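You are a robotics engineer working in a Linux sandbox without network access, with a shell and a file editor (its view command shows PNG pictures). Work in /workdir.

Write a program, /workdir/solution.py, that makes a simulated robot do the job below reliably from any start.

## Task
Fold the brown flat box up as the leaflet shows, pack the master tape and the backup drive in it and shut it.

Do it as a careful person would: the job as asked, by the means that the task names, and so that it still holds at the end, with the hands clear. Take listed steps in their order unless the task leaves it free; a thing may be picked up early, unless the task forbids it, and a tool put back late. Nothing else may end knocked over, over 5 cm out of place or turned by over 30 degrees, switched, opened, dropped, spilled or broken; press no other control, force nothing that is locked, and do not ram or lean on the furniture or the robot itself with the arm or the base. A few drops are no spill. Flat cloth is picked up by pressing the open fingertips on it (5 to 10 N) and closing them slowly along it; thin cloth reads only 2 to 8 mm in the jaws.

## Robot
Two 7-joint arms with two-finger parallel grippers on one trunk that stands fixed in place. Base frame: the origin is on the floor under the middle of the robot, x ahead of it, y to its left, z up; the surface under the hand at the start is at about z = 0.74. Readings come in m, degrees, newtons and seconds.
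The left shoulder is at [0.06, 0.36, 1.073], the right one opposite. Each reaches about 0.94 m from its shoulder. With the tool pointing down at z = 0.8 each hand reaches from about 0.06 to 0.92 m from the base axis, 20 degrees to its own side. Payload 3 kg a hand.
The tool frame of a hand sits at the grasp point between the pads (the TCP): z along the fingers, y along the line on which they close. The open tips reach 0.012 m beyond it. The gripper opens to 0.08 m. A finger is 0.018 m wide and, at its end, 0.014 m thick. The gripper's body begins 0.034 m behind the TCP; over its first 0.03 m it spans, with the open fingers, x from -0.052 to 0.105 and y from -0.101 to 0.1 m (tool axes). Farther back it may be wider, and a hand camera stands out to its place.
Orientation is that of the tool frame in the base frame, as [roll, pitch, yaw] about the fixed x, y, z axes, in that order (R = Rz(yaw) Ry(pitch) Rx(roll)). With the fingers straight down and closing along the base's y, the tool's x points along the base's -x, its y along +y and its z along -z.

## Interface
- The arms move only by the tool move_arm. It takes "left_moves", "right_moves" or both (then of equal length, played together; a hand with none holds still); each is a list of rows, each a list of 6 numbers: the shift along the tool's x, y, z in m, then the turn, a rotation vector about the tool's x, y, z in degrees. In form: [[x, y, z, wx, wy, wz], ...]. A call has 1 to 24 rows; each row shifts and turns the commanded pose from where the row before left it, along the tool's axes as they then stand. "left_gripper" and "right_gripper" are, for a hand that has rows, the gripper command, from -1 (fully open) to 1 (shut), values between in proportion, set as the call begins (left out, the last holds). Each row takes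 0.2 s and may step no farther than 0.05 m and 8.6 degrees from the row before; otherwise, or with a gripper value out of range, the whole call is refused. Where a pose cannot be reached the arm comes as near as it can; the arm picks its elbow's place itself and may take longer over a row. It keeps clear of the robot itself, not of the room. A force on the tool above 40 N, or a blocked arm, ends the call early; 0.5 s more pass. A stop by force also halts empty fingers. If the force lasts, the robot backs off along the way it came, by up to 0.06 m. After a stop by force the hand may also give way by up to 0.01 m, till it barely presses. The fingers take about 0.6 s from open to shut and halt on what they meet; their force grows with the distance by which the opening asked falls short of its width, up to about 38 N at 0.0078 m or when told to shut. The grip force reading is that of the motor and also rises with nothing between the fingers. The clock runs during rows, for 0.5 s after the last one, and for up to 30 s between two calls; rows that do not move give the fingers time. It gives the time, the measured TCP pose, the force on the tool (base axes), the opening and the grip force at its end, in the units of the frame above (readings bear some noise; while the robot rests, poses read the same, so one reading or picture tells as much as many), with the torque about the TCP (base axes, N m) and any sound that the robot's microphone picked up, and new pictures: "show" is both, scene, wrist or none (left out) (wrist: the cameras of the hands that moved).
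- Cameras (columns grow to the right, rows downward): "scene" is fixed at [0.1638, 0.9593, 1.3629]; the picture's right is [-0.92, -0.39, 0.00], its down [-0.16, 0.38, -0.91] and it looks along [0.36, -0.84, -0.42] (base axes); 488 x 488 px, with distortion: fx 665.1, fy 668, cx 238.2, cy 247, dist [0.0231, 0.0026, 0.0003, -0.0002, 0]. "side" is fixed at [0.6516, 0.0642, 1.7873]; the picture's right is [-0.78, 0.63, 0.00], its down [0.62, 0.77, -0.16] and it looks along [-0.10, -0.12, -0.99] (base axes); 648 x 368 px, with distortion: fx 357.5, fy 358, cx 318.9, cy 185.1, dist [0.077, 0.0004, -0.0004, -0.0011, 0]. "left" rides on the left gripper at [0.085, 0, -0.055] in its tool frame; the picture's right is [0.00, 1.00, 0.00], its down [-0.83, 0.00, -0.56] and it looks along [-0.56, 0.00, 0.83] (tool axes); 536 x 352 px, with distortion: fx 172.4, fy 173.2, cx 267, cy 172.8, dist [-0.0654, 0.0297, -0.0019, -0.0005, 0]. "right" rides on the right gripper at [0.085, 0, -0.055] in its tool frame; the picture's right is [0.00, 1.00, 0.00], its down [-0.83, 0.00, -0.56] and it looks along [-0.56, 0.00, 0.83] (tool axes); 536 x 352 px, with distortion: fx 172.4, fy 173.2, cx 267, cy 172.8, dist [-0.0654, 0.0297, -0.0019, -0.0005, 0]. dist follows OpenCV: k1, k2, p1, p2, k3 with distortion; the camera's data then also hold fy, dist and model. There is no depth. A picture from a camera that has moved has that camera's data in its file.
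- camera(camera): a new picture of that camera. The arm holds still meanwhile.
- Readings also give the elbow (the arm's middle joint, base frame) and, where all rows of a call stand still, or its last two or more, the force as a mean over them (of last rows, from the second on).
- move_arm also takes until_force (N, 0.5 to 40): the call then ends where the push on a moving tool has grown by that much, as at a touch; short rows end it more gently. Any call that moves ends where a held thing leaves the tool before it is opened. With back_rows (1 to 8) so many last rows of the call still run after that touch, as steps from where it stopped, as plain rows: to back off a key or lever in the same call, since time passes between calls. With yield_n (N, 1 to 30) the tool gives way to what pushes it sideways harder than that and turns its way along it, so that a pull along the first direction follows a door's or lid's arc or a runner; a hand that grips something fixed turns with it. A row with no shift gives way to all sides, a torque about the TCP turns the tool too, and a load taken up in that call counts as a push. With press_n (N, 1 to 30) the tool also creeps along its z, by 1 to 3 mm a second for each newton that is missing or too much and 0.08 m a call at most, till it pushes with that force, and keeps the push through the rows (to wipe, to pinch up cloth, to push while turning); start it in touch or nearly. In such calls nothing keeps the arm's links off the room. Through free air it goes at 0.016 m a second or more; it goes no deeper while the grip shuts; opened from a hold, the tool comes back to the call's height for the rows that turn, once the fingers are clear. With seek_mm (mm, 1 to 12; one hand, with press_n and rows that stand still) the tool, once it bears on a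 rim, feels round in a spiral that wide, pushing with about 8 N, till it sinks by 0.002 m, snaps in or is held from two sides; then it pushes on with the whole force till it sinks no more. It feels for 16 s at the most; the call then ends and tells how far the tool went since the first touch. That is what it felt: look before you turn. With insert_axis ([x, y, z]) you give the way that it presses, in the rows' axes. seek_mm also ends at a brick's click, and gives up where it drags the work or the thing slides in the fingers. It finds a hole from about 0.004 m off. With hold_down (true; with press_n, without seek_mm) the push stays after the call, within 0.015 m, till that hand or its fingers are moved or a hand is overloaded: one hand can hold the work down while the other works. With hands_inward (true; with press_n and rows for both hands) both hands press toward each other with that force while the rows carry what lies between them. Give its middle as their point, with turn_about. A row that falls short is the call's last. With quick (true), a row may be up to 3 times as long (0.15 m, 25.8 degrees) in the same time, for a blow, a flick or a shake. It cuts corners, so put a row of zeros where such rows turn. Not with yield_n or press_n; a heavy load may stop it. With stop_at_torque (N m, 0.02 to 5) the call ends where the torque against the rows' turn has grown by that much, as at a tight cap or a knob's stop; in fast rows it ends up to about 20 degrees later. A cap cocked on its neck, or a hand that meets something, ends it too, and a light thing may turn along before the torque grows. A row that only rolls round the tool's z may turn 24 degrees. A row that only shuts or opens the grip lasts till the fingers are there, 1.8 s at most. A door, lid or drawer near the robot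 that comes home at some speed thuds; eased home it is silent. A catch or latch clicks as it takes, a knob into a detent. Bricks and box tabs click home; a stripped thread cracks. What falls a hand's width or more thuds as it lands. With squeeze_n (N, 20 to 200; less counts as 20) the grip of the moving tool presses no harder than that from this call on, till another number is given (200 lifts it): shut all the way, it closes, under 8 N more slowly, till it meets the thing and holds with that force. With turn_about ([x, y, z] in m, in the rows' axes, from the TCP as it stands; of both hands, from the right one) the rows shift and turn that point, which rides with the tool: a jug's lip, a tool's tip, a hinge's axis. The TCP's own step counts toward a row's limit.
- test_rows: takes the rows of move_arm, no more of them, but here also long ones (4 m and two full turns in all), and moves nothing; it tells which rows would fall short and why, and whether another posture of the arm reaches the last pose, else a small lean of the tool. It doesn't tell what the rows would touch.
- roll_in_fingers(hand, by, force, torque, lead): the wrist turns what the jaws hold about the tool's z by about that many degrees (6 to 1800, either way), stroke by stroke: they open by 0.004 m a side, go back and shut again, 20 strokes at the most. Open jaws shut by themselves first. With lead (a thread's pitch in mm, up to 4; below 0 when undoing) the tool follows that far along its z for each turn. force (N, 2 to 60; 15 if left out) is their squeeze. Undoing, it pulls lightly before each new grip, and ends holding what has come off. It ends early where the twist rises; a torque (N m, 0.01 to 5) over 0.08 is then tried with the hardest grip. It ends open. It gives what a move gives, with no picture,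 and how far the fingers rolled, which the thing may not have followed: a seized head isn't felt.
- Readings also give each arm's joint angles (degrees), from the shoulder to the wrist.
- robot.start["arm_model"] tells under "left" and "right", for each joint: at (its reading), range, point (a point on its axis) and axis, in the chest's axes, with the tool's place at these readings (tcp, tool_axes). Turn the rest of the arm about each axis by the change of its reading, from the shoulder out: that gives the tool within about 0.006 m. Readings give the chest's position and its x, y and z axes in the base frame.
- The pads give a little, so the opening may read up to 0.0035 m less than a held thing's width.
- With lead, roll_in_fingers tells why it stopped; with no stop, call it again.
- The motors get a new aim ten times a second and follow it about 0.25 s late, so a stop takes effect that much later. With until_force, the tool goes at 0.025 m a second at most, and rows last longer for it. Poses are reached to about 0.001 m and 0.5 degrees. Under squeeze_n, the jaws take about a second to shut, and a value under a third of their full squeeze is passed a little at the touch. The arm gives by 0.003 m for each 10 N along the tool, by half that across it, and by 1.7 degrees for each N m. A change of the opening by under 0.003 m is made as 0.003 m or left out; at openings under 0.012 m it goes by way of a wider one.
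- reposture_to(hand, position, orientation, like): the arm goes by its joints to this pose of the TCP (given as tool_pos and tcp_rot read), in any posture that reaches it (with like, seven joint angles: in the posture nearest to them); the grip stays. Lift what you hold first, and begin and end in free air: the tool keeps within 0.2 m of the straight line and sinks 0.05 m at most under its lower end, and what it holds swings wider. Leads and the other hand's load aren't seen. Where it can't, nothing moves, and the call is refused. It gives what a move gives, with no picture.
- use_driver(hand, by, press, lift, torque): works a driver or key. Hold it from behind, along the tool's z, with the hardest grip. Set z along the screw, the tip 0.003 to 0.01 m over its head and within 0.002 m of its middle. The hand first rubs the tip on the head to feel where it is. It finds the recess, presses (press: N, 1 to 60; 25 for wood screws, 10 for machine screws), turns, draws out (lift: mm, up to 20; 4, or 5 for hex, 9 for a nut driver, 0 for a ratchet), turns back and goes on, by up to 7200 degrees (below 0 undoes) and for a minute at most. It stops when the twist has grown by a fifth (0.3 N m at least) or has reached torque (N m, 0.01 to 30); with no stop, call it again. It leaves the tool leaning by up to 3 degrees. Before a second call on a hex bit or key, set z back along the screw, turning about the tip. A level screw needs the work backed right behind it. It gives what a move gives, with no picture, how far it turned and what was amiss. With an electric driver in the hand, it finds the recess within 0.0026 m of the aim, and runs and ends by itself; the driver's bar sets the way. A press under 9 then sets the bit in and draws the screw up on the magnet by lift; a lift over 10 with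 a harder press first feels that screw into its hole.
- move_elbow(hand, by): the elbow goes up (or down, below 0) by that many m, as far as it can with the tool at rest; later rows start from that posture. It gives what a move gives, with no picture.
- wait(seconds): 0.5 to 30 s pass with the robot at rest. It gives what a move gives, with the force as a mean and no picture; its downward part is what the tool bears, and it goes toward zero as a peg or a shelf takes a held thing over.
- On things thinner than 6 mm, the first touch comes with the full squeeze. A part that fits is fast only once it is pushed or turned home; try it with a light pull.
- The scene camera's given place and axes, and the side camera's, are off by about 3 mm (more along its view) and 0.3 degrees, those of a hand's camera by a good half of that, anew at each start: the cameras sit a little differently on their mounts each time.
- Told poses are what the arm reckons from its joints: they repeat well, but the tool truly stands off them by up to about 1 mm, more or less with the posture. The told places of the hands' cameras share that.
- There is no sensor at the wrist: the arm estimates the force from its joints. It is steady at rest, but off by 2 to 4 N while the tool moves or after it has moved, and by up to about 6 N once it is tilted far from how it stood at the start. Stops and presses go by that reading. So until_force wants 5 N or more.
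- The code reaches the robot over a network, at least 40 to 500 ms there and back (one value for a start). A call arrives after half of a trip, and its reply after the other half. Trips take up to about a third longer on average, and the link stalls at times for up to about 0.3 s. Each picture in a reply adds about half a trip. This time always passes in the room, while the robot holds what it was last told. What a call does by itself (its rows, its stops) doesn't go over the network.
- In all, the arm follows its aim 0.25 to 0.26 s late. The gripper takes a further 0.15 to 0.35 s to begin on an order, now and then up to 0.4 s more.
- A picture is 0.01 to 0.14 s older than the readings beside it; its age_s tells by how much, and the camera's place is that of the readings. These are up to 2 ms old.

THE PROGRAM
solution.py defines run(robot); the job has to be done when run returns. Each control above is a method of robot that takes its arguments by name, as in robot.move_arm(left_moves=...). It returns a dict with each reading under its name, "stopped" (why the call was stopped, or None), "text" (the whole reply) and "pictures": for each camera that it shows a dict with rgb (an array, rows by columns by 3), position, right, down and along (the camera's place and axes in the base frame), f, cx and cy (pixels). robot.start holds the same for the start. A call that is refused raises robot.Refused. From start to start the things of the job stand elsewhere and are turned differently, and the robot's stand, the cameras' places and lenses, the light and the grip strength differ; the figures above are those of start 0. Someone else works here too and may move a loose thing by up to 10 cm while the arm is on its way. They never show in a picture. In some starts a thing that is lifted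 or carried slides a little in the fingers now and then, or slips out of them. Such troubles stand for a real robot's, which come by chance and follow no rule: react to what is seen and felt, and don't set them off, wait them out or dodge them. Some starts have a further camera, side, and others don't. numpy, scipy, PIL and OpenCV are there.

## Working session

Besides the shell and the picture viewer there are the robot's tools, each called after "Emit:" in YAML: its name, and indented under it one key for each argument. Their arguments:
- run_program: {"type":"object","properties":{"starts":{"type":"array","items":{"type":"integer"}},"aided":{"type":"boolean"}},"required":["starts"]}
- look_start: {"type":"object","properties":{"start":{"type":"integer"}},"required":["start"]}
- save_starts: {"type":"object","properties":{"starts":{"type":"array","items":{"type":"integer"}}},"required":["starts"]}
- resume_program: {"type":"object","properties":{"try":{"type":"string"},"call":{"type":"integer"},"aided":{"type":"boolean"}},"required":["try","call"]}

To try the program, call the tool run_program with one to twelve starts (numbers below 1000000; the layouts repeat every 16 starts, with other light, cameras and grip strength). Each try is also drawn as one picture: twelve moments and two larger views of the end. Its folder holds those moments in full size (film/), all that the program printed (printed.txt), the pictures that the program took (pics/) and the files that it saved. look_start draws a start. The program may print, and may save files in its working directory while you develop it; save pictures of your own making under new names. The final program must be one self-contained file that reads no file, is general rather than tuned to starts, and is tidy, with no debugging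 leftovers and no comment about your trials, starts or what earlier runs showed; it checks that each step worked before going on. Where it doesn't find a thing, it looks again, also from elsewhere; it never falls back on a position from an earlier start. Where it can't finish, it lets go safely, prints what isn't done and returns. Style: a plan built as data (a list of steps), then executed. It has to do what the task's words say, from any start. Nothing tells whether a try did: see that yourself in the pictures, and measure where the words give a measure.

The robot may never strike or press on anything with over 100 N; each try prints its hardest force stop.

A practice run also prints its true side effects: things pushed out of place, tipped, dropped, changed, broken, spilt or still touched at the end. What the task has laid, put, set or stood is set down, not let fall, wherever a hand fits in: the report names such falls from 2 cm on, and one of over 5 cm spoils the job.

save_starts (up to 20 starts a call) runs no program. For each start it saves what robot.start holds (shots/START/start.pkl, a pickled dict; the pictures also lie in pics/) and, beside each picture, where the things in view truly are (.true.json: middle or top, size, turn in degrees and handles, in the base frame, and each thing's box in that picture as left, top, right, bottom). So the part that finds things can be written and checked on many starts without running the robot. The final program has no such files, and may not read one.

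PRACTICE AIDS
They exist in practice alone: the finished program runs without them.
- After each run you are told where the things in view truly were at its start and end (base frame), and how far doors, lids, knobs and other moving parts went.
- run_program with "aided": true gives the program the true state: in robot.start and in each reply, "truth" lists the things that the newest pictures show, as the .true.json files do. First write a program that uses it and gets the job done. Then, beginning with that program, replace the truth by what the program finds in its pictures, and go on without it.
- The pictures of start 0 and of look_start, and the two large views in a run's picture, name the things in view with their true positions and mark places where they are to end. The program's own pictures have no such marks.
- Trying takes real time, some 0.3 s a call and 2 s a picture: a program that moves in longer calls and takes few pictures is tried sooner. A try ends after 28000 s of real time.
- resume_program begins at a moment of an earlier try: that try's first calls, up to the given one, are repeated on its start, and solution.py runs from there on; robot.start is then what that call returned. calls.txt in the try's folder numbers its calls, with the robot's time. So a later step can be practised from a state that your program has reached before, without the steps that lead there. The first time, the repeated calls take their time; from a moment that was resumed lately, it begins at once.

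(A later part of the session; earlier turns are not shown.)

```bash
cd /workdir/src; wc -l *.py; cat 1_geo.py
```

```text
  229 1_geo.py
  200 2_see.py
  118 3_room.py
  185 4_arm.py
  181 5_job.py
  489 6_act.py
   88 7_plan.py
  110 dev.py
    9 mk.py
   15 tr.py
    9 tr2.py
   19 x.py
 1652 total
"""Fold a flat mailer box, pack a master tape and a backup drive in it and shut it.

Lengths are in mm, angles in degrees, forces in N. Places are in the robot's axes, with heights counted
from the table. The box's frame has its origin under the middle of the base, x across the box and y
towards the lid.
"""
import itertools
import math
from collections import Counter, namedtuple
from contextlib import suppress

import cv2
import numpy as np
from scipy.optimize import least_squares
from scipy.spatial.transform import Rotation


class Trouble(Exception):
    """A move or a look did not go as planned."""


# ---------------------------------------------------------------------------------------- geometry

UP = np.array([0.0, 0.0, 1.0])
TIP = (0, 0, 12)      # tool frame: the middle of the finger ends
TOE = (-9, 0, 12)     # their edge on the far side from the camera
HEEL = (9, 0, 12)     # their edge on the camera's side


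def vec(*values):
    return np.array(values, float)


def sin(angle):
    return np.sin(np.radians(angle))


def cos(angle):
    return np.cos(np.radians(angle))


def heading(angle):
    return vec(cos(angle), sin(angle), 0)


def wrap(angle):
    return (angle + 180) % 360 - 180


def unit(v):
    return v / np.maximum(np.linalg.norm(v, axis=-1, keepdims=True), 1e-9)


def rotation(rotvec):
    return Rotation.from_rotvec(rotvec, degrees=True).as_matrix()


def tool_axes(facing, lean=(0, 0)):
    """Fingers down, the camera on the side `facing`, the wrist leaning towards +x and +y by `lean`."""
    return rotation([-lean[1], lean[0], 0]) @ rotation(UP * facing) @ np.diag([1.0, -1, -1])


def tool_angles(axes, middle):
    """The inverse of tool_axes, as [facing, lean x, lean y], with facing within 180 of `middle`."""
    up = -axes[:, 2]
    lean = unit(up[:2]) * math.degrees(math.atan2(math.hypot(up[0], up[1]), up[2]))
    x = rotation([lean[1], -lean[0], 0]) @ axes[:, 0]
    return vec(middle + wrap(math.degrees(math.atan2(x[1], x[0])) - middle), *lean)


Pose = namedtuple('Pose', 'p axes')


def stance(point, facing, lean=(0, 0), at=TIP):
    """The pose of the tool that puts its point `at` on `point`."""
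    axes = tool_axes(facing, lean[:2])
    return Pose(vec(*point) - axes @ at, axes)


def raised(pose, z):
    return Pose(vec(pose.p[0], pose.p[1], z), pose.axes)


class Frame:
    """A place on the table. Called with a pose in its own axes, it gives that pose in the robot's."""

    def __init__(self, x, y, yaw, z=0):
        self.origin, self.axes = vec(x, y, z), rotation(UP * yaw)

    def __call__(self, pose):
        return Pose(self.origin + self.axes @ pose.p, self.axes @ pose.axes)

    def local(self, pose):
        return Pose(self.axes.T @ (pose.p - self.origin), self.axes.T @ pose.axes)


# ------------------------------------------------------------------------------------------ things

# A panel leaves its parent in the direction `out`, at a crease that lies `hinge` from the origin in
# that direction. Its outline is convex and is given as it lies in the flat blank.
Panel = namedtuple('Panel', 'parent out hinge outline')


def both_sides(*half):
    return list(half) + [(-x, y) for x, y in reversed(half)]


def box_panels():
    panels = {
        'base': Panel(None, 0, 0, both_sides((86.5, -76.5), (86.5, 76.5))),
        'front wall': Panel('base', -90, 76.5, both_sides((86, -119), (86, -76.5))),
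        'wall top': Panel('front wall', -90, 119, both_sides((83, -126), (83, -119))),
        'inner wall': Panel('wall top', -90, 126, both_sides((80.5, -167.5), (82.5, -126))),
        'back wall': Panel('base', 90, 76.5, both_sides((86, 76.5), (86, 119.5))),
        'lid': Panel('back wall', 90, 119.5, both_sides((82.3, 119.5), (82.3, 262.5))),
        'flap': Panel('lid', 90, 262.5, both_sides((77, 262.5), (66, 296.5))),
    }
    side = [(86.5, -73), (129.5, -73), (129.5, 73), (86.5, 73)]
    front_ear = [(89, -73), (89, -128), (117, -128), (127, -109), (127, -73)]
    back_ear = [(89, 73), (127, 73), (127, 103), (118, 122), (89, 122)]
    wing = [(82.3, 123), (92, 127), (100, 135), (116, 161), (116, 245), (82.3, 257)]
    for name, sign, out in (('left', -1, 180), ('right', 1, 0)):
        panels[f'{name} side'] = Panel('base', out, 86.5, np.multiply(side, (sign, 1)))
        panels[f'{name} front ear'] = Panel(f'{name} side', -90, 73, np.multiply(front_ear, (sign, 1)))
        panels[f'{name} back ear'] = Panel(f'{name} side', 90, 73, np.multiply(back_ear, (sign, 1)))
        panels[f'{name} wing'] = Panel('lid', out, 82.3, np.multiply(wing, (sign, 1)))
    return panels


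PANELS = box_panels()

# Colours are log(red / green), log(blue / green) and log brightness, less those of the table.
TABLE, CARD = vec(0, 0, 0), vec(0.31, -0.165, 0.05)
ORANGE, BLUE, LABEL = vec(0.74, -0.45, -0.1), vec(0.02, 0.2, -0.3), vec(0.12, 0.1, 0.5)
SHADED_CARD, GREY = vec(0.45, -0.28, -0.7), vec(0.15, 0.03, -0.3)
COLOURS = np.array([TABLE, CARD, SHADED_CARD, ORANGE, BLUE, LABEL, GREY])

Goods = namedtuple('Goods', 'length width height colour')
GOODS = {'master tape': Goods(80, 56, 17, BLUE), 'backup drive': Goods(100, 50, 18, ORANGE)}


class Thing:
    """A tree of flat panels. Its state is a dict of x, y, yaw, z and the angle of each crease."""

    def __init__(self, name, panels, thickness, colour, shows):
        self.name, self.panels, self.thickness, self.colour = name, panels, thickness, colour
        self.shows = vec(*shows)  # how much each of COLOURS speaks for this thing
        self.names = list(panels)
        self.state = dict.fromkeys(['x', 'y', 'yaw', 'z'] + self.names[1:], 0.0)
        self.corners, faces, samples = [], [], []
        for index, panel in enumerate(panels.values()):
            ring = np.c_[panel.outline, np.zeros(len(panel.outline))]
            self.corners.append(np.r_[ring, ring + UP * thickness])
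            planes = [(*UP, thickness), (*-UP, 0)]
            for a, b in zip(ring, np.roll(ring, -1, 0)):
                normal = unit(np.cross(b - a, UP))
                normal *= np.sign(normal @ (a - ring.mean(0)))
                planes.append((*normal, normal @ a))
                count = max(1, round(np.linalg.norm(b - a) / 6))
                samples += [(index, *(a + (b - a) * (i + 0.5) / count + UP * z), *unit(b - a))
                            for i in range(count) for z in (0, thickness)]
            faces.append(planes + planes[:1] * (8 - len(planes)))
        self.faces, samples = np.array(faces), np.array(samples)
        self.owner, self.points, self.tangents = samples[:, 0].astype(int), samples[:, 1:4], samples[:, 4:]

    @property
    def place(self):
        return vec(self.state['x'], self.state['y'], self.state['yaw'])

    @property
    def frame(self):
        return Frame(*self.place, self.state['z'])

    def placed(self, state):
        """The axes and the shift that take each panel from the flat blank to where it is."""
        frame = Frame(state['x'], state['y'], state['yaw'], state['z'])
        moves = [(frame.axes, frame.origin)]
        for name in self.names[1:]:
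            panel = self.panels[name]
            axes, shift = moves[self.names.index(panel.parent)]
            fold = rotation(heading(panel.out - 90) * state[name])
            hinge = heading(panel.out) * panel.hinge + UP * self.thickness / 2
            moves.append((axes @ fold, shift + axes @ (hinge - fold @ hinge)))
        return np.array([m[0] for m in moves]), np.array([m[1] for m in moves])

    def rim(self, state, which=slice(None)):
        """Points along the edges of the panels, and the direction of the edge at each."""
        axes, shifts = (a[self.owner[which]] for a in self.placed(state))
        return (np.einsum('nij,nj->ni', axes, self.points[which]) + shifts,
                np.einsum('nij,nj->ni', axes, self.tangents[which]))

    def hulls(self, state):
        return [corners @ axes.T + shift for corners, axes, shift in zip(self.corners, *self.placed(state))]

    def hanging_on(self, creases):
        """For each panel, whether one of these creases moves it."""
        moved = set(creases)
        for name, panel in self.panels.items():
            if panel.parent in moved:
                moved.add(name)
        return np.array([name in moved for name in self.names])

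    def cast(self, state, eye, rays, ground):
        """How far each ray gets, and the colour that it should show."""
        axes, shifts = self.placed(state)
        normals = np.einsum('pij,pfj->pfi', axes, self.faces[..., :3])
        gaps = self.faces[..., 3] + np.einsum('pfi,pi->pf', normals, shifts - eye)
        slopes = (rays @ normals.reshape(-1, 3).T + 1e-12).reshape(len(rays), *gaps.shape)
        reach = gaps / slopes
        entries = np.where(slopes < 0, reach, -np.inf)
        depth = entries.max(2)
        depth[(depth < 0) | (depth > np.where(slopes > 0, reach, np.inf).min(2))] = np.inf
        ray, panel = np.arange(len(rays)), depth.argmin(1)
        face, depth = entries[ray, panel].argmax(1), depth[ray, panel]
        light = np.where(face < 2, 0.45 + 0.55 * np.clip(normals[panel, face, 2], 0, 1), 0.6)
        return depth, np.where(np.isfinite(depth)[:, None], self.colour + np.outer(np.log(light), UP), ground)


def new_box():
    return Thing('box', PANELS, 3, CARD, (0, 1, 1, 0.5, 0.3, 0.3, 0.2))


def new_goods(name):
    length, width, height, colour = GOODS[name]
    top = Panel(None, 0, 0, both_sides((length / 2, -width / 2), (length / 2, width / 2)))
    shows = (0, 0, 0.3, 1, 0, 0.5, 0.3) if colour is ORANGE else (0, 0, 0, 0, 1, 0.8, 0.4)
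    return Thing(name, {'body': top}, height, colour, shows)
```

```bash
cd /workdir/src; cat 6_act.py
```

```text
# ----------------------------------------------------------------------------------------- actions

class Action:
    """Something to do. It names the poses that take the most room and the angles that it is to leave."""
    stances = ()    # pairs of a hand and a pose in the box's frame
    feet = ()       # points of the box's frame that need the table under them
    goal = {}       # crease: (least, most)
    finished = False

    def done(self, job):
        if self.goal:
            return all(least <= job.box.state[name] <= most for name, (least, most) in self.goal.items())
        return self.finished


class Survey(Action):
    """Find the blank, the goods, the table's edge and everything that has to be kept clear of."""

    def run(self, job):
        things = [job.box, *job.goods.values()]
        for hand in job.hands.values():
            hand.open(80)
            job.rise(hand, ALOFT + 40)
        for thing in things:
            thing.state.update(x=550, y=0)
        views = job.survey(things, rounds=2)
        shoulders = {name: hand.arm.points[0] for name, hand in job.hands.items()}
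        job.room = Room(views, job.box, job.goods.values(), shoulders)
        self.finished = True


class FeelTable(Action):
    """Touch the blank, to learn at what height a hand's arm reckons the table to be."""

    def __init__(self, hand):
        self.hand, self.grip = hand, stance((0, 0, 3), -90)
        self.stances, self.feet = [(hand, self.grip)], [(0, 0)]

    def run(self, job):
        frame, hand = job.approach({self.hand: raised(self.grip, HOVER)})
        land(hand, frame(self.grip), 80, 12)
        hand.correct(UP * (hand.pose.p[2] - self.grip.p[2] + 0.3))
        job.rise(hand)
        self.finished = True


class Calibrate(Action):
    """Each hand sees the flat blank from two opposite sides.

    That tells how its camera sits on its mount, and how far the two arms' reckonings are apart.
    """
    poses = [stance((0, -20, 150), -90), stance((0, 110, 150), 90)]
    stances = list(itertools.product((LEFT, RIGHT), poses))

    def run(self, job):
        box, everything, places = job.box, job.box.hanging_on(['base']), []
        for name, hand in job.hands.items():
            views = [job.approach({name: pose})[1].view() for pose in self.poses]
            hand.lens.mount = np.zeros(6)
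            state = fit(box, box.state, views, {'x': 10, 'y': 10, 'yaw': 5}, everything, (8, 5, 3, 2), lens=hand.lens)
            if any(support(box, state, [view], everything) @ (1, -SURE) < 0 for view in views):
                hand.lens.mount = np.zeros(6)
                raise Trouble('the views of the blank do not agree')
            box.state = state
            places.append(box.frame.origin)
        self.finished = np.linalg.norm(places[0] - places[1]) < 8
        if self.finished:
            job.hands[LEFT].correct(places[0] - places[1])


class Crease(Action):
    """Fold a panel far beyond its angle with the shut fingers, so that it springs back to about that.

    The fingers work at `along` on the crease and go round to the angle `peak`, where they press with
    `press`. The other hand holds the blank at `hold`.
    """
    leaves = {}     # the angles at which other creases end up

    def __init__(self, hand, name, along, goal, hold, peak, press=0):
        self.hand, self.name, self.along, self.goal = hand, name, along, {name: goal}
        self.hold, self.peak, self.press, panel = hold, peak, press, PANELS[name]
        self.facing, self.out, self.hinge = panel.out, heading(panel.out), panel.hinge
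        self.depth = (np.array(panel.outline) @ self.out[:2]).max() - self.hinge
        self.view = self.toe(self.depth + 6, HOVER - 12)
        self.stances = [(hand, self.toe(self.depth + 6, 7)), (hand, self.arc(peak)), (OTHER[hand], hold)]
        self.feet = [self.toe(self.depth - 25, 0).p[:2], hold.p[:2]]

    def toe(self, beyond, z, lean=15):
        point = self.out * (self.hinge + beyond) + abs(heading(self.facing + 90)) * self.along + UP * z
        return stance(point, self.facing, self.out * lean, TOE)

    def arc(self, angle):
        """The fingers behind the panel, and from 140 degrees on on top of its edge."""
        radius = self.depth - np.interp(angle, (100, 125, 140), (9, 6, 0))
        return self.toe(radius * cos(angle) + 1.5 * sin(angle) - np.interp(angle, (125, 140), (0, 6)),
                        1.5 + radius * sin(angle) - 1.5 * cos(angle), np.interp(angle, (100, 150), (15, 0)))

    def lift(self, frame, hand):
        """Nothing gets under a flat panel: push on its edge and take it up by friction, before it creeps off."""
        radius = self.depth - 6
        for _ in range(4):
            hand.move(frame(self.toe(self.depth + 7, 30, 0)), frame(self.toe(self.depth + 7, 0.5, 0)))
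            hand.go(frame(self.toe(radius, 0.5, 0)), frame(self.toe(radius, -4, 0)), step=6)
            push = hand.reading('force') @ frame.axes @ self.out
            if push < 11:
                radius -= min((14 - push) / 2, 4)
                hand.go(frame(self.toe(radius, 0.5, 0)), frame(self.toe(radius, -4, 0)), step=6)
            hand.go(*[frame(self.toe(radius * cos(a) + 1.5 * sin(a), radius * sin(a), 0)) for a in (18, 36, 54)])
            push = hand.reading('force') @ frame.axes @ self.out
            hand.go(frame(self.toe(self.depth + 8, 36, 0)), step=15)
            if push > 5:
                return

    def fold(self, frame, hand):
        depth, clear = self.depth, min(75, 0.56 * self.peak - 18)
        hand.move(frame(self.toe(depth + 7, 30, 8)), frame(self.toe(depth + 7, 4, 8)))
        path = [self.toe(depth - 4, 4, 8), self.toe(0.73 * depth, 0.68 * depth - 8)]
        path += [self.arc(angle) for angle in [*np.arange(50, self.peak - 5, 15), self.peak]]
        hand.go(*map(frame, path), step=7)
        if self.press:
            hand.stay(10, press_n=self.press)
        path = [self.arc(angle) for angle in [*np.arange(self.peak - 15, clear, -15), clear]]
        hand.go(*map(frame, path + [self.toe(depth * cos(clear) + 8, depth + 14)]), step=8)

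    def run(self, job):
        frame, hand, holder = job.approach({self.hand: self.view, OTHER[self.hand]: raised(self.hold, HOVER)})
        hand.open(0)
        land(holder, frame(self.hold), 80, 27)
        if job.box.state[self.name] < 14:
            self.lift(frame, hand)
        self.fold(frame, hand)
        hand.move(frame(self.view))
        job.rise(holder)
        job.box.state.update(self.leaves)
        job.look(hand, creases={self.name: (0, 125)})


def holding(x, y, facing):
    """The open fingertips on the flat blank, the wrist leaning towards `facing`."""
    return stance((x, y, 3), facing, heading(facing) * 12, HEEL)


class FoldSide(Crease):
    """Fold up a side wall. On the way down its ears meet the blank, and stay bent back."""

    def __init__(self, hand):
        hold = holding(-58 * SIDE[hand], 22, 90 + 90 * SIDE[hand])
        super().__init__(hand, f'{hand} side', -25, (76, 106), hold, 158, 26)
        self.leaves = {f'{hand} {end} ear': -39 for end in ('front', 'back')}


class TurnEar(Action):
    """Swing an ear into the box, beyond square, while the other hand holds the opposite wall."""

    def __init__(self, hand, end):
        self.name, self.hand, self.side, self.end = f'{hand} {end} ear', hand, SIDE[hand], -1 if end == 'front' else 1
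        self.goal = {self.name: (72, 110)}
        self.grip = side_grip(-self.side, -42 * self.end)
        self.view = stance((60 * self.side, 135 * self.end, HOVER), 90 * self.end)
        self.stances = [(hand, self.push(-50, 10)), (hand, self.push(168)), (hand, self.view), (OTHER[hand], self.grip)]
        self.feet = [(0, 10)]

    def push(self, angle, gap=0, z=24):
        radius, back = 34 - 2 * self.end, 1.5 + 14.5 * abs(cos(angle)) + 9 * abs(sin(angle)) + gap
        x, y = 86.5 - radius * sin(angle) + back * cos(angle), 73 + radius * cos(angle) + back * sin(angle)
        return stance((x * self.side, y * self.end, z), 90 * self.end, (0, 10 * self.end))

    def run(self, job):
        frame, hand, holder = job.approach({self.hand: self.view, OTHER[self.hand]: raised(self.grip, HOVER)})
        hand.open(0)
        clamp(holder, frame(self.grip))
        hand.move(frame(self.push(-50, 10, 80)), frame(self.push(-50, 10)))
        hand.go(*[frame(self.push(angle)) for angle in (-50, -25, 0, 22, 45, 68, 90, 112, 135, 168)], step=8)
        hand.go(*[frame(self.push(angle)) for angle in (135, 112, 90, 75)], frame(self.push(75, z=75)), step=12)
        hand.move(frame(self.view))
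        holder.open(44)
        job.rise(holder)
        job.look(hand, creases={self.name: (0, 130)})


FRONT_VIEW = stance((45, -125, HOVER), 0)


class RollFront(Crease):
    """Bend the inner wall over and raise the front wall half way, so that the jaws can straddle the two."""

    def __init__(self):
        super().__init__(RIGHT, 'inner wall', -35, None, side_grip(-1, 42), 150)
        self.goal = {'front wall': (30, 70), 'wall top': (55, 120)}
        self.stances += [(RIGHT, self.toe(50, 10, 25)), (RIGHT, FRONT_VIEW)]
        self.feet = [(-35, -122), (0, 30)]

    def bend(self, wall, inner):
        """The fingers on the inner wall, with the front wall and the inner wall at these slopes."""
        beyond = 49.5 * (cos(wall) - 1) + 31 * cos(inner) + 1.5 * sin(inner)
        z = 1.5 + 49.5 * sin(wall) + 31 * sin(inner) - 1.5 * cos(inner)
        return self.toe(beyond, z, np.interp(inner, (70, 140, 180), (28, 22, 0)))

    def wall(self, angle):
        return self.toe(34 * cos(angle) + 1.5 * sin(angle) - 49.5, 1.5 + 34 * sin(angle) - 1.5 * cos(angle), 22)

    def fold(self, frame, hand):
        hand.move(frame(self.toe(50, 36, 12)), frame(self.toe(50, 5, 12)))
        slopes = ((0, 50), (0, 68), (3, 85), (15, 102), (30, 118), (45, 132), (58, 143), (45, 140), (32, 146),
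                  (24, 162), (20, 174), (18, 186))
        hand.go(frame(self.toe(34, 6, 14)), *[frame(self.bend(*s)) for s in slopes], step=7, turn=5)
        slopes = ((20, 165), (22, 145), (23, 125), (23, 105), (20, 85), (18, 65))
        hand.go(*[frame(self.bend(*s)) for s in slopes], step=10)
        hand.move(frame(self.toe(18, 30, 22)), frame(self.toe(10, 7.5, 20)))
        path = [self.toe(-16, 7.5, 20), self.toe(-21, 19, 22)] + [self.wall(a) for a in (55, 70, 88, 65, 45)]
        hand.go(*map(frame, path + [self.toe(0, 35, 22), self.toe(5, 90, 15)]), step=7)

    def run(self, job):
        frame, hand, holder = job.approach({RIGHT: self.view, LEFT: raised(self.hold, HOVER)})
        hand.open(0)
        clamp(holder, frame(self.hold))
        if job.box.state['front wall'] + job.box.state['wall top'] < 14:
            self.lift(frame, hand)
        self.fold(frame, hand)
        hand.move(frame(FRONT_VIEW))
        holder.open(44)
        job.rise(holder)
        job.box.state['inner wall'] = 10
        job.look(hand, creases={'front wall': (0, 50), 'wall top': (0, 110)})


class LockFront(Action):
    """Pinch the inner wall down over the ears and press the wall's top until the tabs click home."""
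    goal = {'front wall': (84, 95), 'wall top': (75, 100)}
    feet = [(-50, -80), (45, -73)]
    hold, thumb = stance((-40, 97, 3), 180), stance((-50, -73, 52), 180, (-15, 0))

    def __init__(self):
        self.stances = [(RIGHT, self.finger(-130, 15, 36)), (RIGHT, self.wall(86, 45)), (LEFT, self.hold),
                        (LEFT, self.thumb)]

    @staticmethod
    def finger(y, z, lean, opening=62):
        """The right hand with the tip of its outer finger at this place."""
        return stance((45, y, z), 0, (0, -lean), (0, opening / 2, 12))

    def wall(self, angle, lean, opening=62, radius=33):
        return self.finger(-76.5 - radius * cos(angle) - 1.5 * sin(angle),
                           1.5 + radius * sin(angle) - 1.5 * cos(angle), lean, opening)

    def pinch(self, frame, hand):
        """The outer finger raises the front wall; the inner one sweeps the inner wall down towards it."""
        hand.move(frame(self.finger(-130, HOVER - 30, 36)), frame(self.finger(-130, 15, 36)))
        path = [self.finger(-103, 16, 36)] + [self.wall(*a) for a in ((55, 38), (70, 41), (87, 45))]
        hand.go(*map(frame, path), step=7)
        for lean, opening, radius in ((45, 54, 34), (43, 47, 35), (38, 40, 35), (20, 34, 32), (6, 27, 27),
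                                      (0, 20, 22), (0, 13, 17)):
            hand.go(frame(self.wall(87, lean, opening, radius)), step=2.5, turn=4, jaws=opening)
        hand.go(frame(stance((45, -73, 19), 0)), step=3, jaws=0, squeeze_n=20)
        hand.stay(4)

    def run(self, job):
        frame, hand, holder = job.approach({RIGHT: FRONT_VIEW, LEFT: raised(self.hold, HOVER)})
        hand.open(62)
        land(holder, frame(self.hold), 80, 27)
        self.pinch(frame, hand)
        job.rise(holder, 110)
        holder.move(frame(raised(self.thumb, 110)), jaws=0)
        land(holder, frame(self.thumb), 0, 30)
        clicks = job.link.clicks
        for _ in range(6):
            hand.stay(4, 13.5)
            holder.bear(33)
            hand.stay(5, 0, squeeze_n=20)
            if job.link.clicks >= clicks + 2:
                break
        hand.stay(4, 13.5)
        holder.move(frame(raised(self.thumb, 90)), frame(stance((-150, 0, HOVER), 180)))
        hand.stay(4, 30)
        hand.move(raised(hand.aim, 90), frame(FRONT_VIEW))
        job.box.state.update({'front wall': 89, 'wall top': 88, 'inner wall': 92})
        job.look(hand, creases={'front wall': (45, 90)})
        if job.box.state['front wall'] < 84:
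            job.box.state['wall top'] = 35


def on_lid(wall, lid, along, off):
    """The y and z of a point that lies `along` the lid and `off` its inner face, at these two angles."""
    slope = wall + lid
    return (76.5 + 43 * cos(wall) + along * cos(slope) - off * sin(slope),
            1.5 + 43 * sin(wall) + along * sin(slope) + off * cos(slope))


LID_VIEW = stance((-150, 60, 260), 180)


class RaiseLid(Action):
    """Take the lid by its left wing and swing the back wall upright. Both spring back half way."""
    goal = {'back wall': (30, 65), 'lid': (10, 50)}
    feet = [(0, 10), (0, 190)]
    grip = side_grip(1, -38, 30, 25)

    def __init__(self):
        self.stances = [(LEFT, self.wing(0, 0)), (LEFT, self.wing(88, 17)), (RIGHT, self.grip)]

    @staticmethod
    def wing(wall, lid):
        return stance((-80.5, *on_lid(wall, lid, 70, 20)), 90, (0, -0.48 * (wall + lid)), (0, 0, 0))

    def run(self, job):
        now = job.box.state['back wall'], job.box.state['lid']
        waiting = Pose(self.wing(*now).p - self.wing(*now).axes[:, 2] * 110, self.wing(*now).axes)
        frame, hand, holder = job.approach({LEFT: waiting, RIGHT: raised(self.grip, HOVER)})
        hand.open(36)
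        clamp(holder, frame(self.grip))
        hand.move(frame(waiting), frame(self.wing(*now)))
        if not 0.8 < hand.grasp(20) < 7:
            raise Trouble('the wing is not in the jaws')
        path = [a for a in ((2, 10), (5, 22), (10, 35), (18, 45), (30, 47)) if sum(a) > sum(now)]
        path += [(45, 45), (58, 38), (70, 30), (80, 23), (88, 17), (75, 29), (60, 44), (45, 60), (46, 48), (47, 38)]
        hand.go(*[frame(self.wing(*a)) for a in path], step=12)
        job.box.state.update({'back wall': 42, 'lid': 26})
        hand.open(36)
        hand.shift(-hand.aim.axes[:, 2] * 60 - frame.axes[:, 0] * 8, step=15)
        hand.shift(-frame.axes[:, 0] * 60)
        holder.open(44)
        job.rise(holder)
        job.stage({LEFT: LID_VIEW})
        job.look(hand, creases={'back wall': (25, 55), 'lid': (10, 45)})


class Carry(Action):
    """Take one of the goods somewhere with the left hand."""

    def __init__(self, name):
        self.name, self.size = name, GOODS[name]

    def needs(self, thing, grip):
        return Needs([(LEFT, grip)], outline(thing, {}))

    def take(self, job):
        """Grasp the thing across its width, where the fingers have most room; gives the grip."""
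        thing, hand, width = job.goods[self.name], job.hands[LEFT], self.size.width
        others = [other.hulls(other.state)[0] for other in job.goods.values() if other is not thing]
        job.room.mind(low=footprint(others), tall=footprint(job.lid_hulls()))
        job.go_home(RIGHT)
        for _ in range(4):
            before = thing.place
            grips = [stance((x, 0, 4), facing) for facing in (0, 180) for x in (0, -10, 10, -18, 18)]
            grip = max(grips, key=lambda g: np.minimum(job.room.margins(Needs([(LEFT, g)]), thing.place[None]),
                                                       (0, 20, 0, 40)).sum() - abs(g.p[0]) / 3)
            job.travel(hand, thing.frame(raised(grip, HOVER)))
            hand.open(80)
            if not job.believe(thing, [hand.view()], turn=30):
                job.survey([thing])
            elif np.linalg.norm((thing.place - before) * (1, 1, 1)) < 12:
                break
        else:
            raise Trouble(f'the {self.name} does not stay where it is')
        hand.open(width + (7 if job.in_box(thing) else 14))
        hand.move(thing.frame(raised(grip, HOVER)), thing.frame(raised(grip, grip.p[2] + 24)))
        if hand.go(thing.frame(grip), step=4, until_force=7) and hand.pose.p[2] > grip.p[2] + 7:
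            raise Trouble(f'a finger came down on something beside the {self.name}')
        if abs(hand.grasp(30) - width) > 4:
            raise Trouble(f'the {self.name} is not in the jaws')
        job.carrying = True
        return grip

    def bring(self, job, grip, goal, floor):
        """Carry the thing low over the table, or just over the box's wall, and set it down on `floor`."""
        thing, hand = job.goods[self.name], job.hands[LEFT]
        way, _ = job.room.route(self.needs(thing, grip), thing.place, goal, (0.1, 1, 1, 1))
        way = np.r_[[thing.place], way]
        walled = job.box.state['left side'] > 45
        heights = np.interp(np.linalg.norm(way[:, :2] - job.box.place[:2], axis=1), (190, 230), (LOW + 24 * walled, LOW))
        poses = [Frame(*place, height)(grip) for place, height in zip(way, heights)]
        try:
            hand.move(*poses, raised(poses[-1], floor + grip.p[2] + 8), step=25, turn=6)
        finally:
            job.carrying = hand.opening > self.size.width - 6
            thing.state.update(zip(('x', 'y', 'yaw'), min(way, key=lambda p: np.linalg.norm(p[:2] - hand.pose.p[:2]))))
        if not job.carrying:
            raise Trouble(f'the {self.name} slipped out')
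        hand.shift(-UP * 11, step=3, until_force=6)
        hand.stay(4, self.size.width + 7, squeeze_n=200)
        job.carrying = False

    def check(self, job):
        thing, hand = job.goods[self.name], job.hands[LEFT]
        job.rise(hand)
        hand.open(80)
        if not job.believe(thing, [hand.view()], radius=40):
            job.survey([thing])


class Clear(Carry):
    """Move one of the goods out of the lane in which the box is going to be folded."""

    def done(self, job):
        thing = job.goods[self.name]
        return not (job.lane & footprint(thing.hulls(thing.state))).any()

    def run(self, job):
        thing, grip = job.goods[self.name], self.take(job)
        others = [other.hulls(other.state)[0] for other in job.goods.values() if other is not thing]
        job.room.mind(low=footprint(others, 10) | job.lane)
        places = job.room.places(range(0, 360, 30))
        ring = outline(thing, {})
        margins = job.room.margins(Needs([(LEFT, grip)], ring, ring), places).min(1)
        way = np.linalg.norm(places[:, :2] - thing.place[:2], axis=1)
        goal = places[(np.minimum(margins, 20) - way / 50 - 4 * abs(cos(places[:, 2]))).argmax()]
        job.room.mind(low=footprint(others))
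        self.bring(job, grip, goal, 0)
        self.check(job)


class Pack(Carry):
    """Lay one of the goods on the base at `x`; then push it on to `rest` to make room for the other."""
    feet = [(-75, -60), (75, -60), (0, 60)]

    def __init__(self, name, x, rest):
        super().__init__(name)
        self.x, self.rest = x, rest
        self.stances = [(LEFT, stance((x, 0, 7), -90))]

    def done(self, job):
        thing = job.goods[self.name]
        corners = (thing.hulls(thing.state)[0] - job.box.frame.origin) @ job.box.frame.axes
        return (abs(corners[:, :2] - (0, 2)) < (77, 63)).all() and abs(corners[:, 0].mean() - self.rest) < 7

    def run(self, job):
        thing, hand = job.goods[self.name], job.hands[LEFT]
        job.approach({LEFT: LID_VIEW})
        grip = self.take(job)
        frame = job.box.frame
        facing = tool_angles(grip.axes, 90)[0]
        self.bring(job, grip, vec(*frame(stance((self.x, 0, 0), 0)).p[:2], job.box.state['yaw'] - 90 - facing), 3)
        if self.rest != self.x:
            start, end = (x + self.size.width / 2 + 14.5 for x in (self.x + 6, self.rest))
            job.rise(hand, 75)
            hand.open(0)
            hand.move(frame(stance((start, 0, 63), -90)), frame(stance((start, 0, 8), -90)))
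            hand.go(*[frame(stance((x, 0, 8), -90)) for x in (end, end + 6)], step=5)
            thing.state.update(zip('xy', frame(stance((self.rest, 0, 0), 0)).p))
        self.check(job)


class Shut(Action):
    """Push the back wall up and the lid over, tuck the flap in behind the front wall and press the lid home.

    The left fingers stand behind the back wall and the hand's body bows over onto the lid. The right
    fingers stop the box from sliding, and then tuck the flap.
    """
    goal = {'back wall': (85, 95), 'lid': (86, 96)}
    feet = [(-75, -60), (75, -60), (0, 60)]

    def __init__(self):
        self.stances = [(LEFT, self.behind(42, 10, 28, 85)), (LEFT, self.behind(90, 41, -27)),
                        (RIGHT, self.before(-110, 80)), (RIGHT, self.before(-90, 30))]

    @staticmethod
    def behind(wall, reach, lean, gap=0):
        y, z = on_lid(wall, 0, 0, 0)
        return stance((0, y + 2 + gap, z), 90, (0, lean), (-9, 0, 12 - reach))

    @staticmethod
    def before(y, z):
        return stance((0, y, z), -90, (0, -38), TOE)

    def run(self, job):
        job.approach({LEFT: LID_VIEW})
        wall, lid = job.box.state['back wall'], job.box.state['lid']
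        gap = max(25, on_lid(wall, lid, 143, 0)[0] - on_lid(wall, 0, 0, 0)[0] + 35)
        start = self.behind(wall, 10, 28, gap)
        frame, stop, hand = job.approach({RIGHT: raised(self.before(-110, 80), HOVER), LEFT: raised(start, 240)})
        stop.open(60)
        hand.open(0)
        stop.move(frame(self.before(-90, 80)), frame(self.before(-90, 30)))
        stop.go(frame(self.before(-78.5, 30)), step=4)
        hand.move(frame(raised(start, 240)), frame(start), step=25)
        hand.go(frame(self.behind(wall, 10, 28, 10)), step=15)
        path = ((wall + 5, 10, 28), (58, 10, 26), (70, 12, 20), (85, 15, 5, -1), (90, 20, 0, -2), (90, 32, -15, -3))
        hand.go(*[frame(self.behind(*a)) for a in path if a[0] > wall], step=5, turn=3)
        stop.go(frame(self.before(-96, 30)), frame(self.before(-96, 72)), step=10)
        stop.go(*[frame(self.before(*a)) for a in ((-82, 72), (-76, 67.5), (-69, 63.5), (-62.5, 62.5))], step=3)
        hand.go(frame(self.behind(90, 35.5, -19.5, -3)), step=2, turn=1)
        stop.go(frame(self.before(-85, 66)), frame(self.before(-110, 80)), step=6)
        hand.go(frame(self.behind(90, 40.5, -26.3, -3)), step=2, turn=1.5)
        hand.go(*[frame(self.behind(*a)) for a in ((90, 35, -19, -3), (90, 30, -12, 6), (90, 20, 0, 30))], step=4)
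        job.box.state.update({'back wall': 90, 'lid': 90, 'flap': 88})
        job.stage({LEFT: LID_VIEW})
        job.look(hand, creases={'back wall': (45, 90), 'lid': (30, 90)})
```

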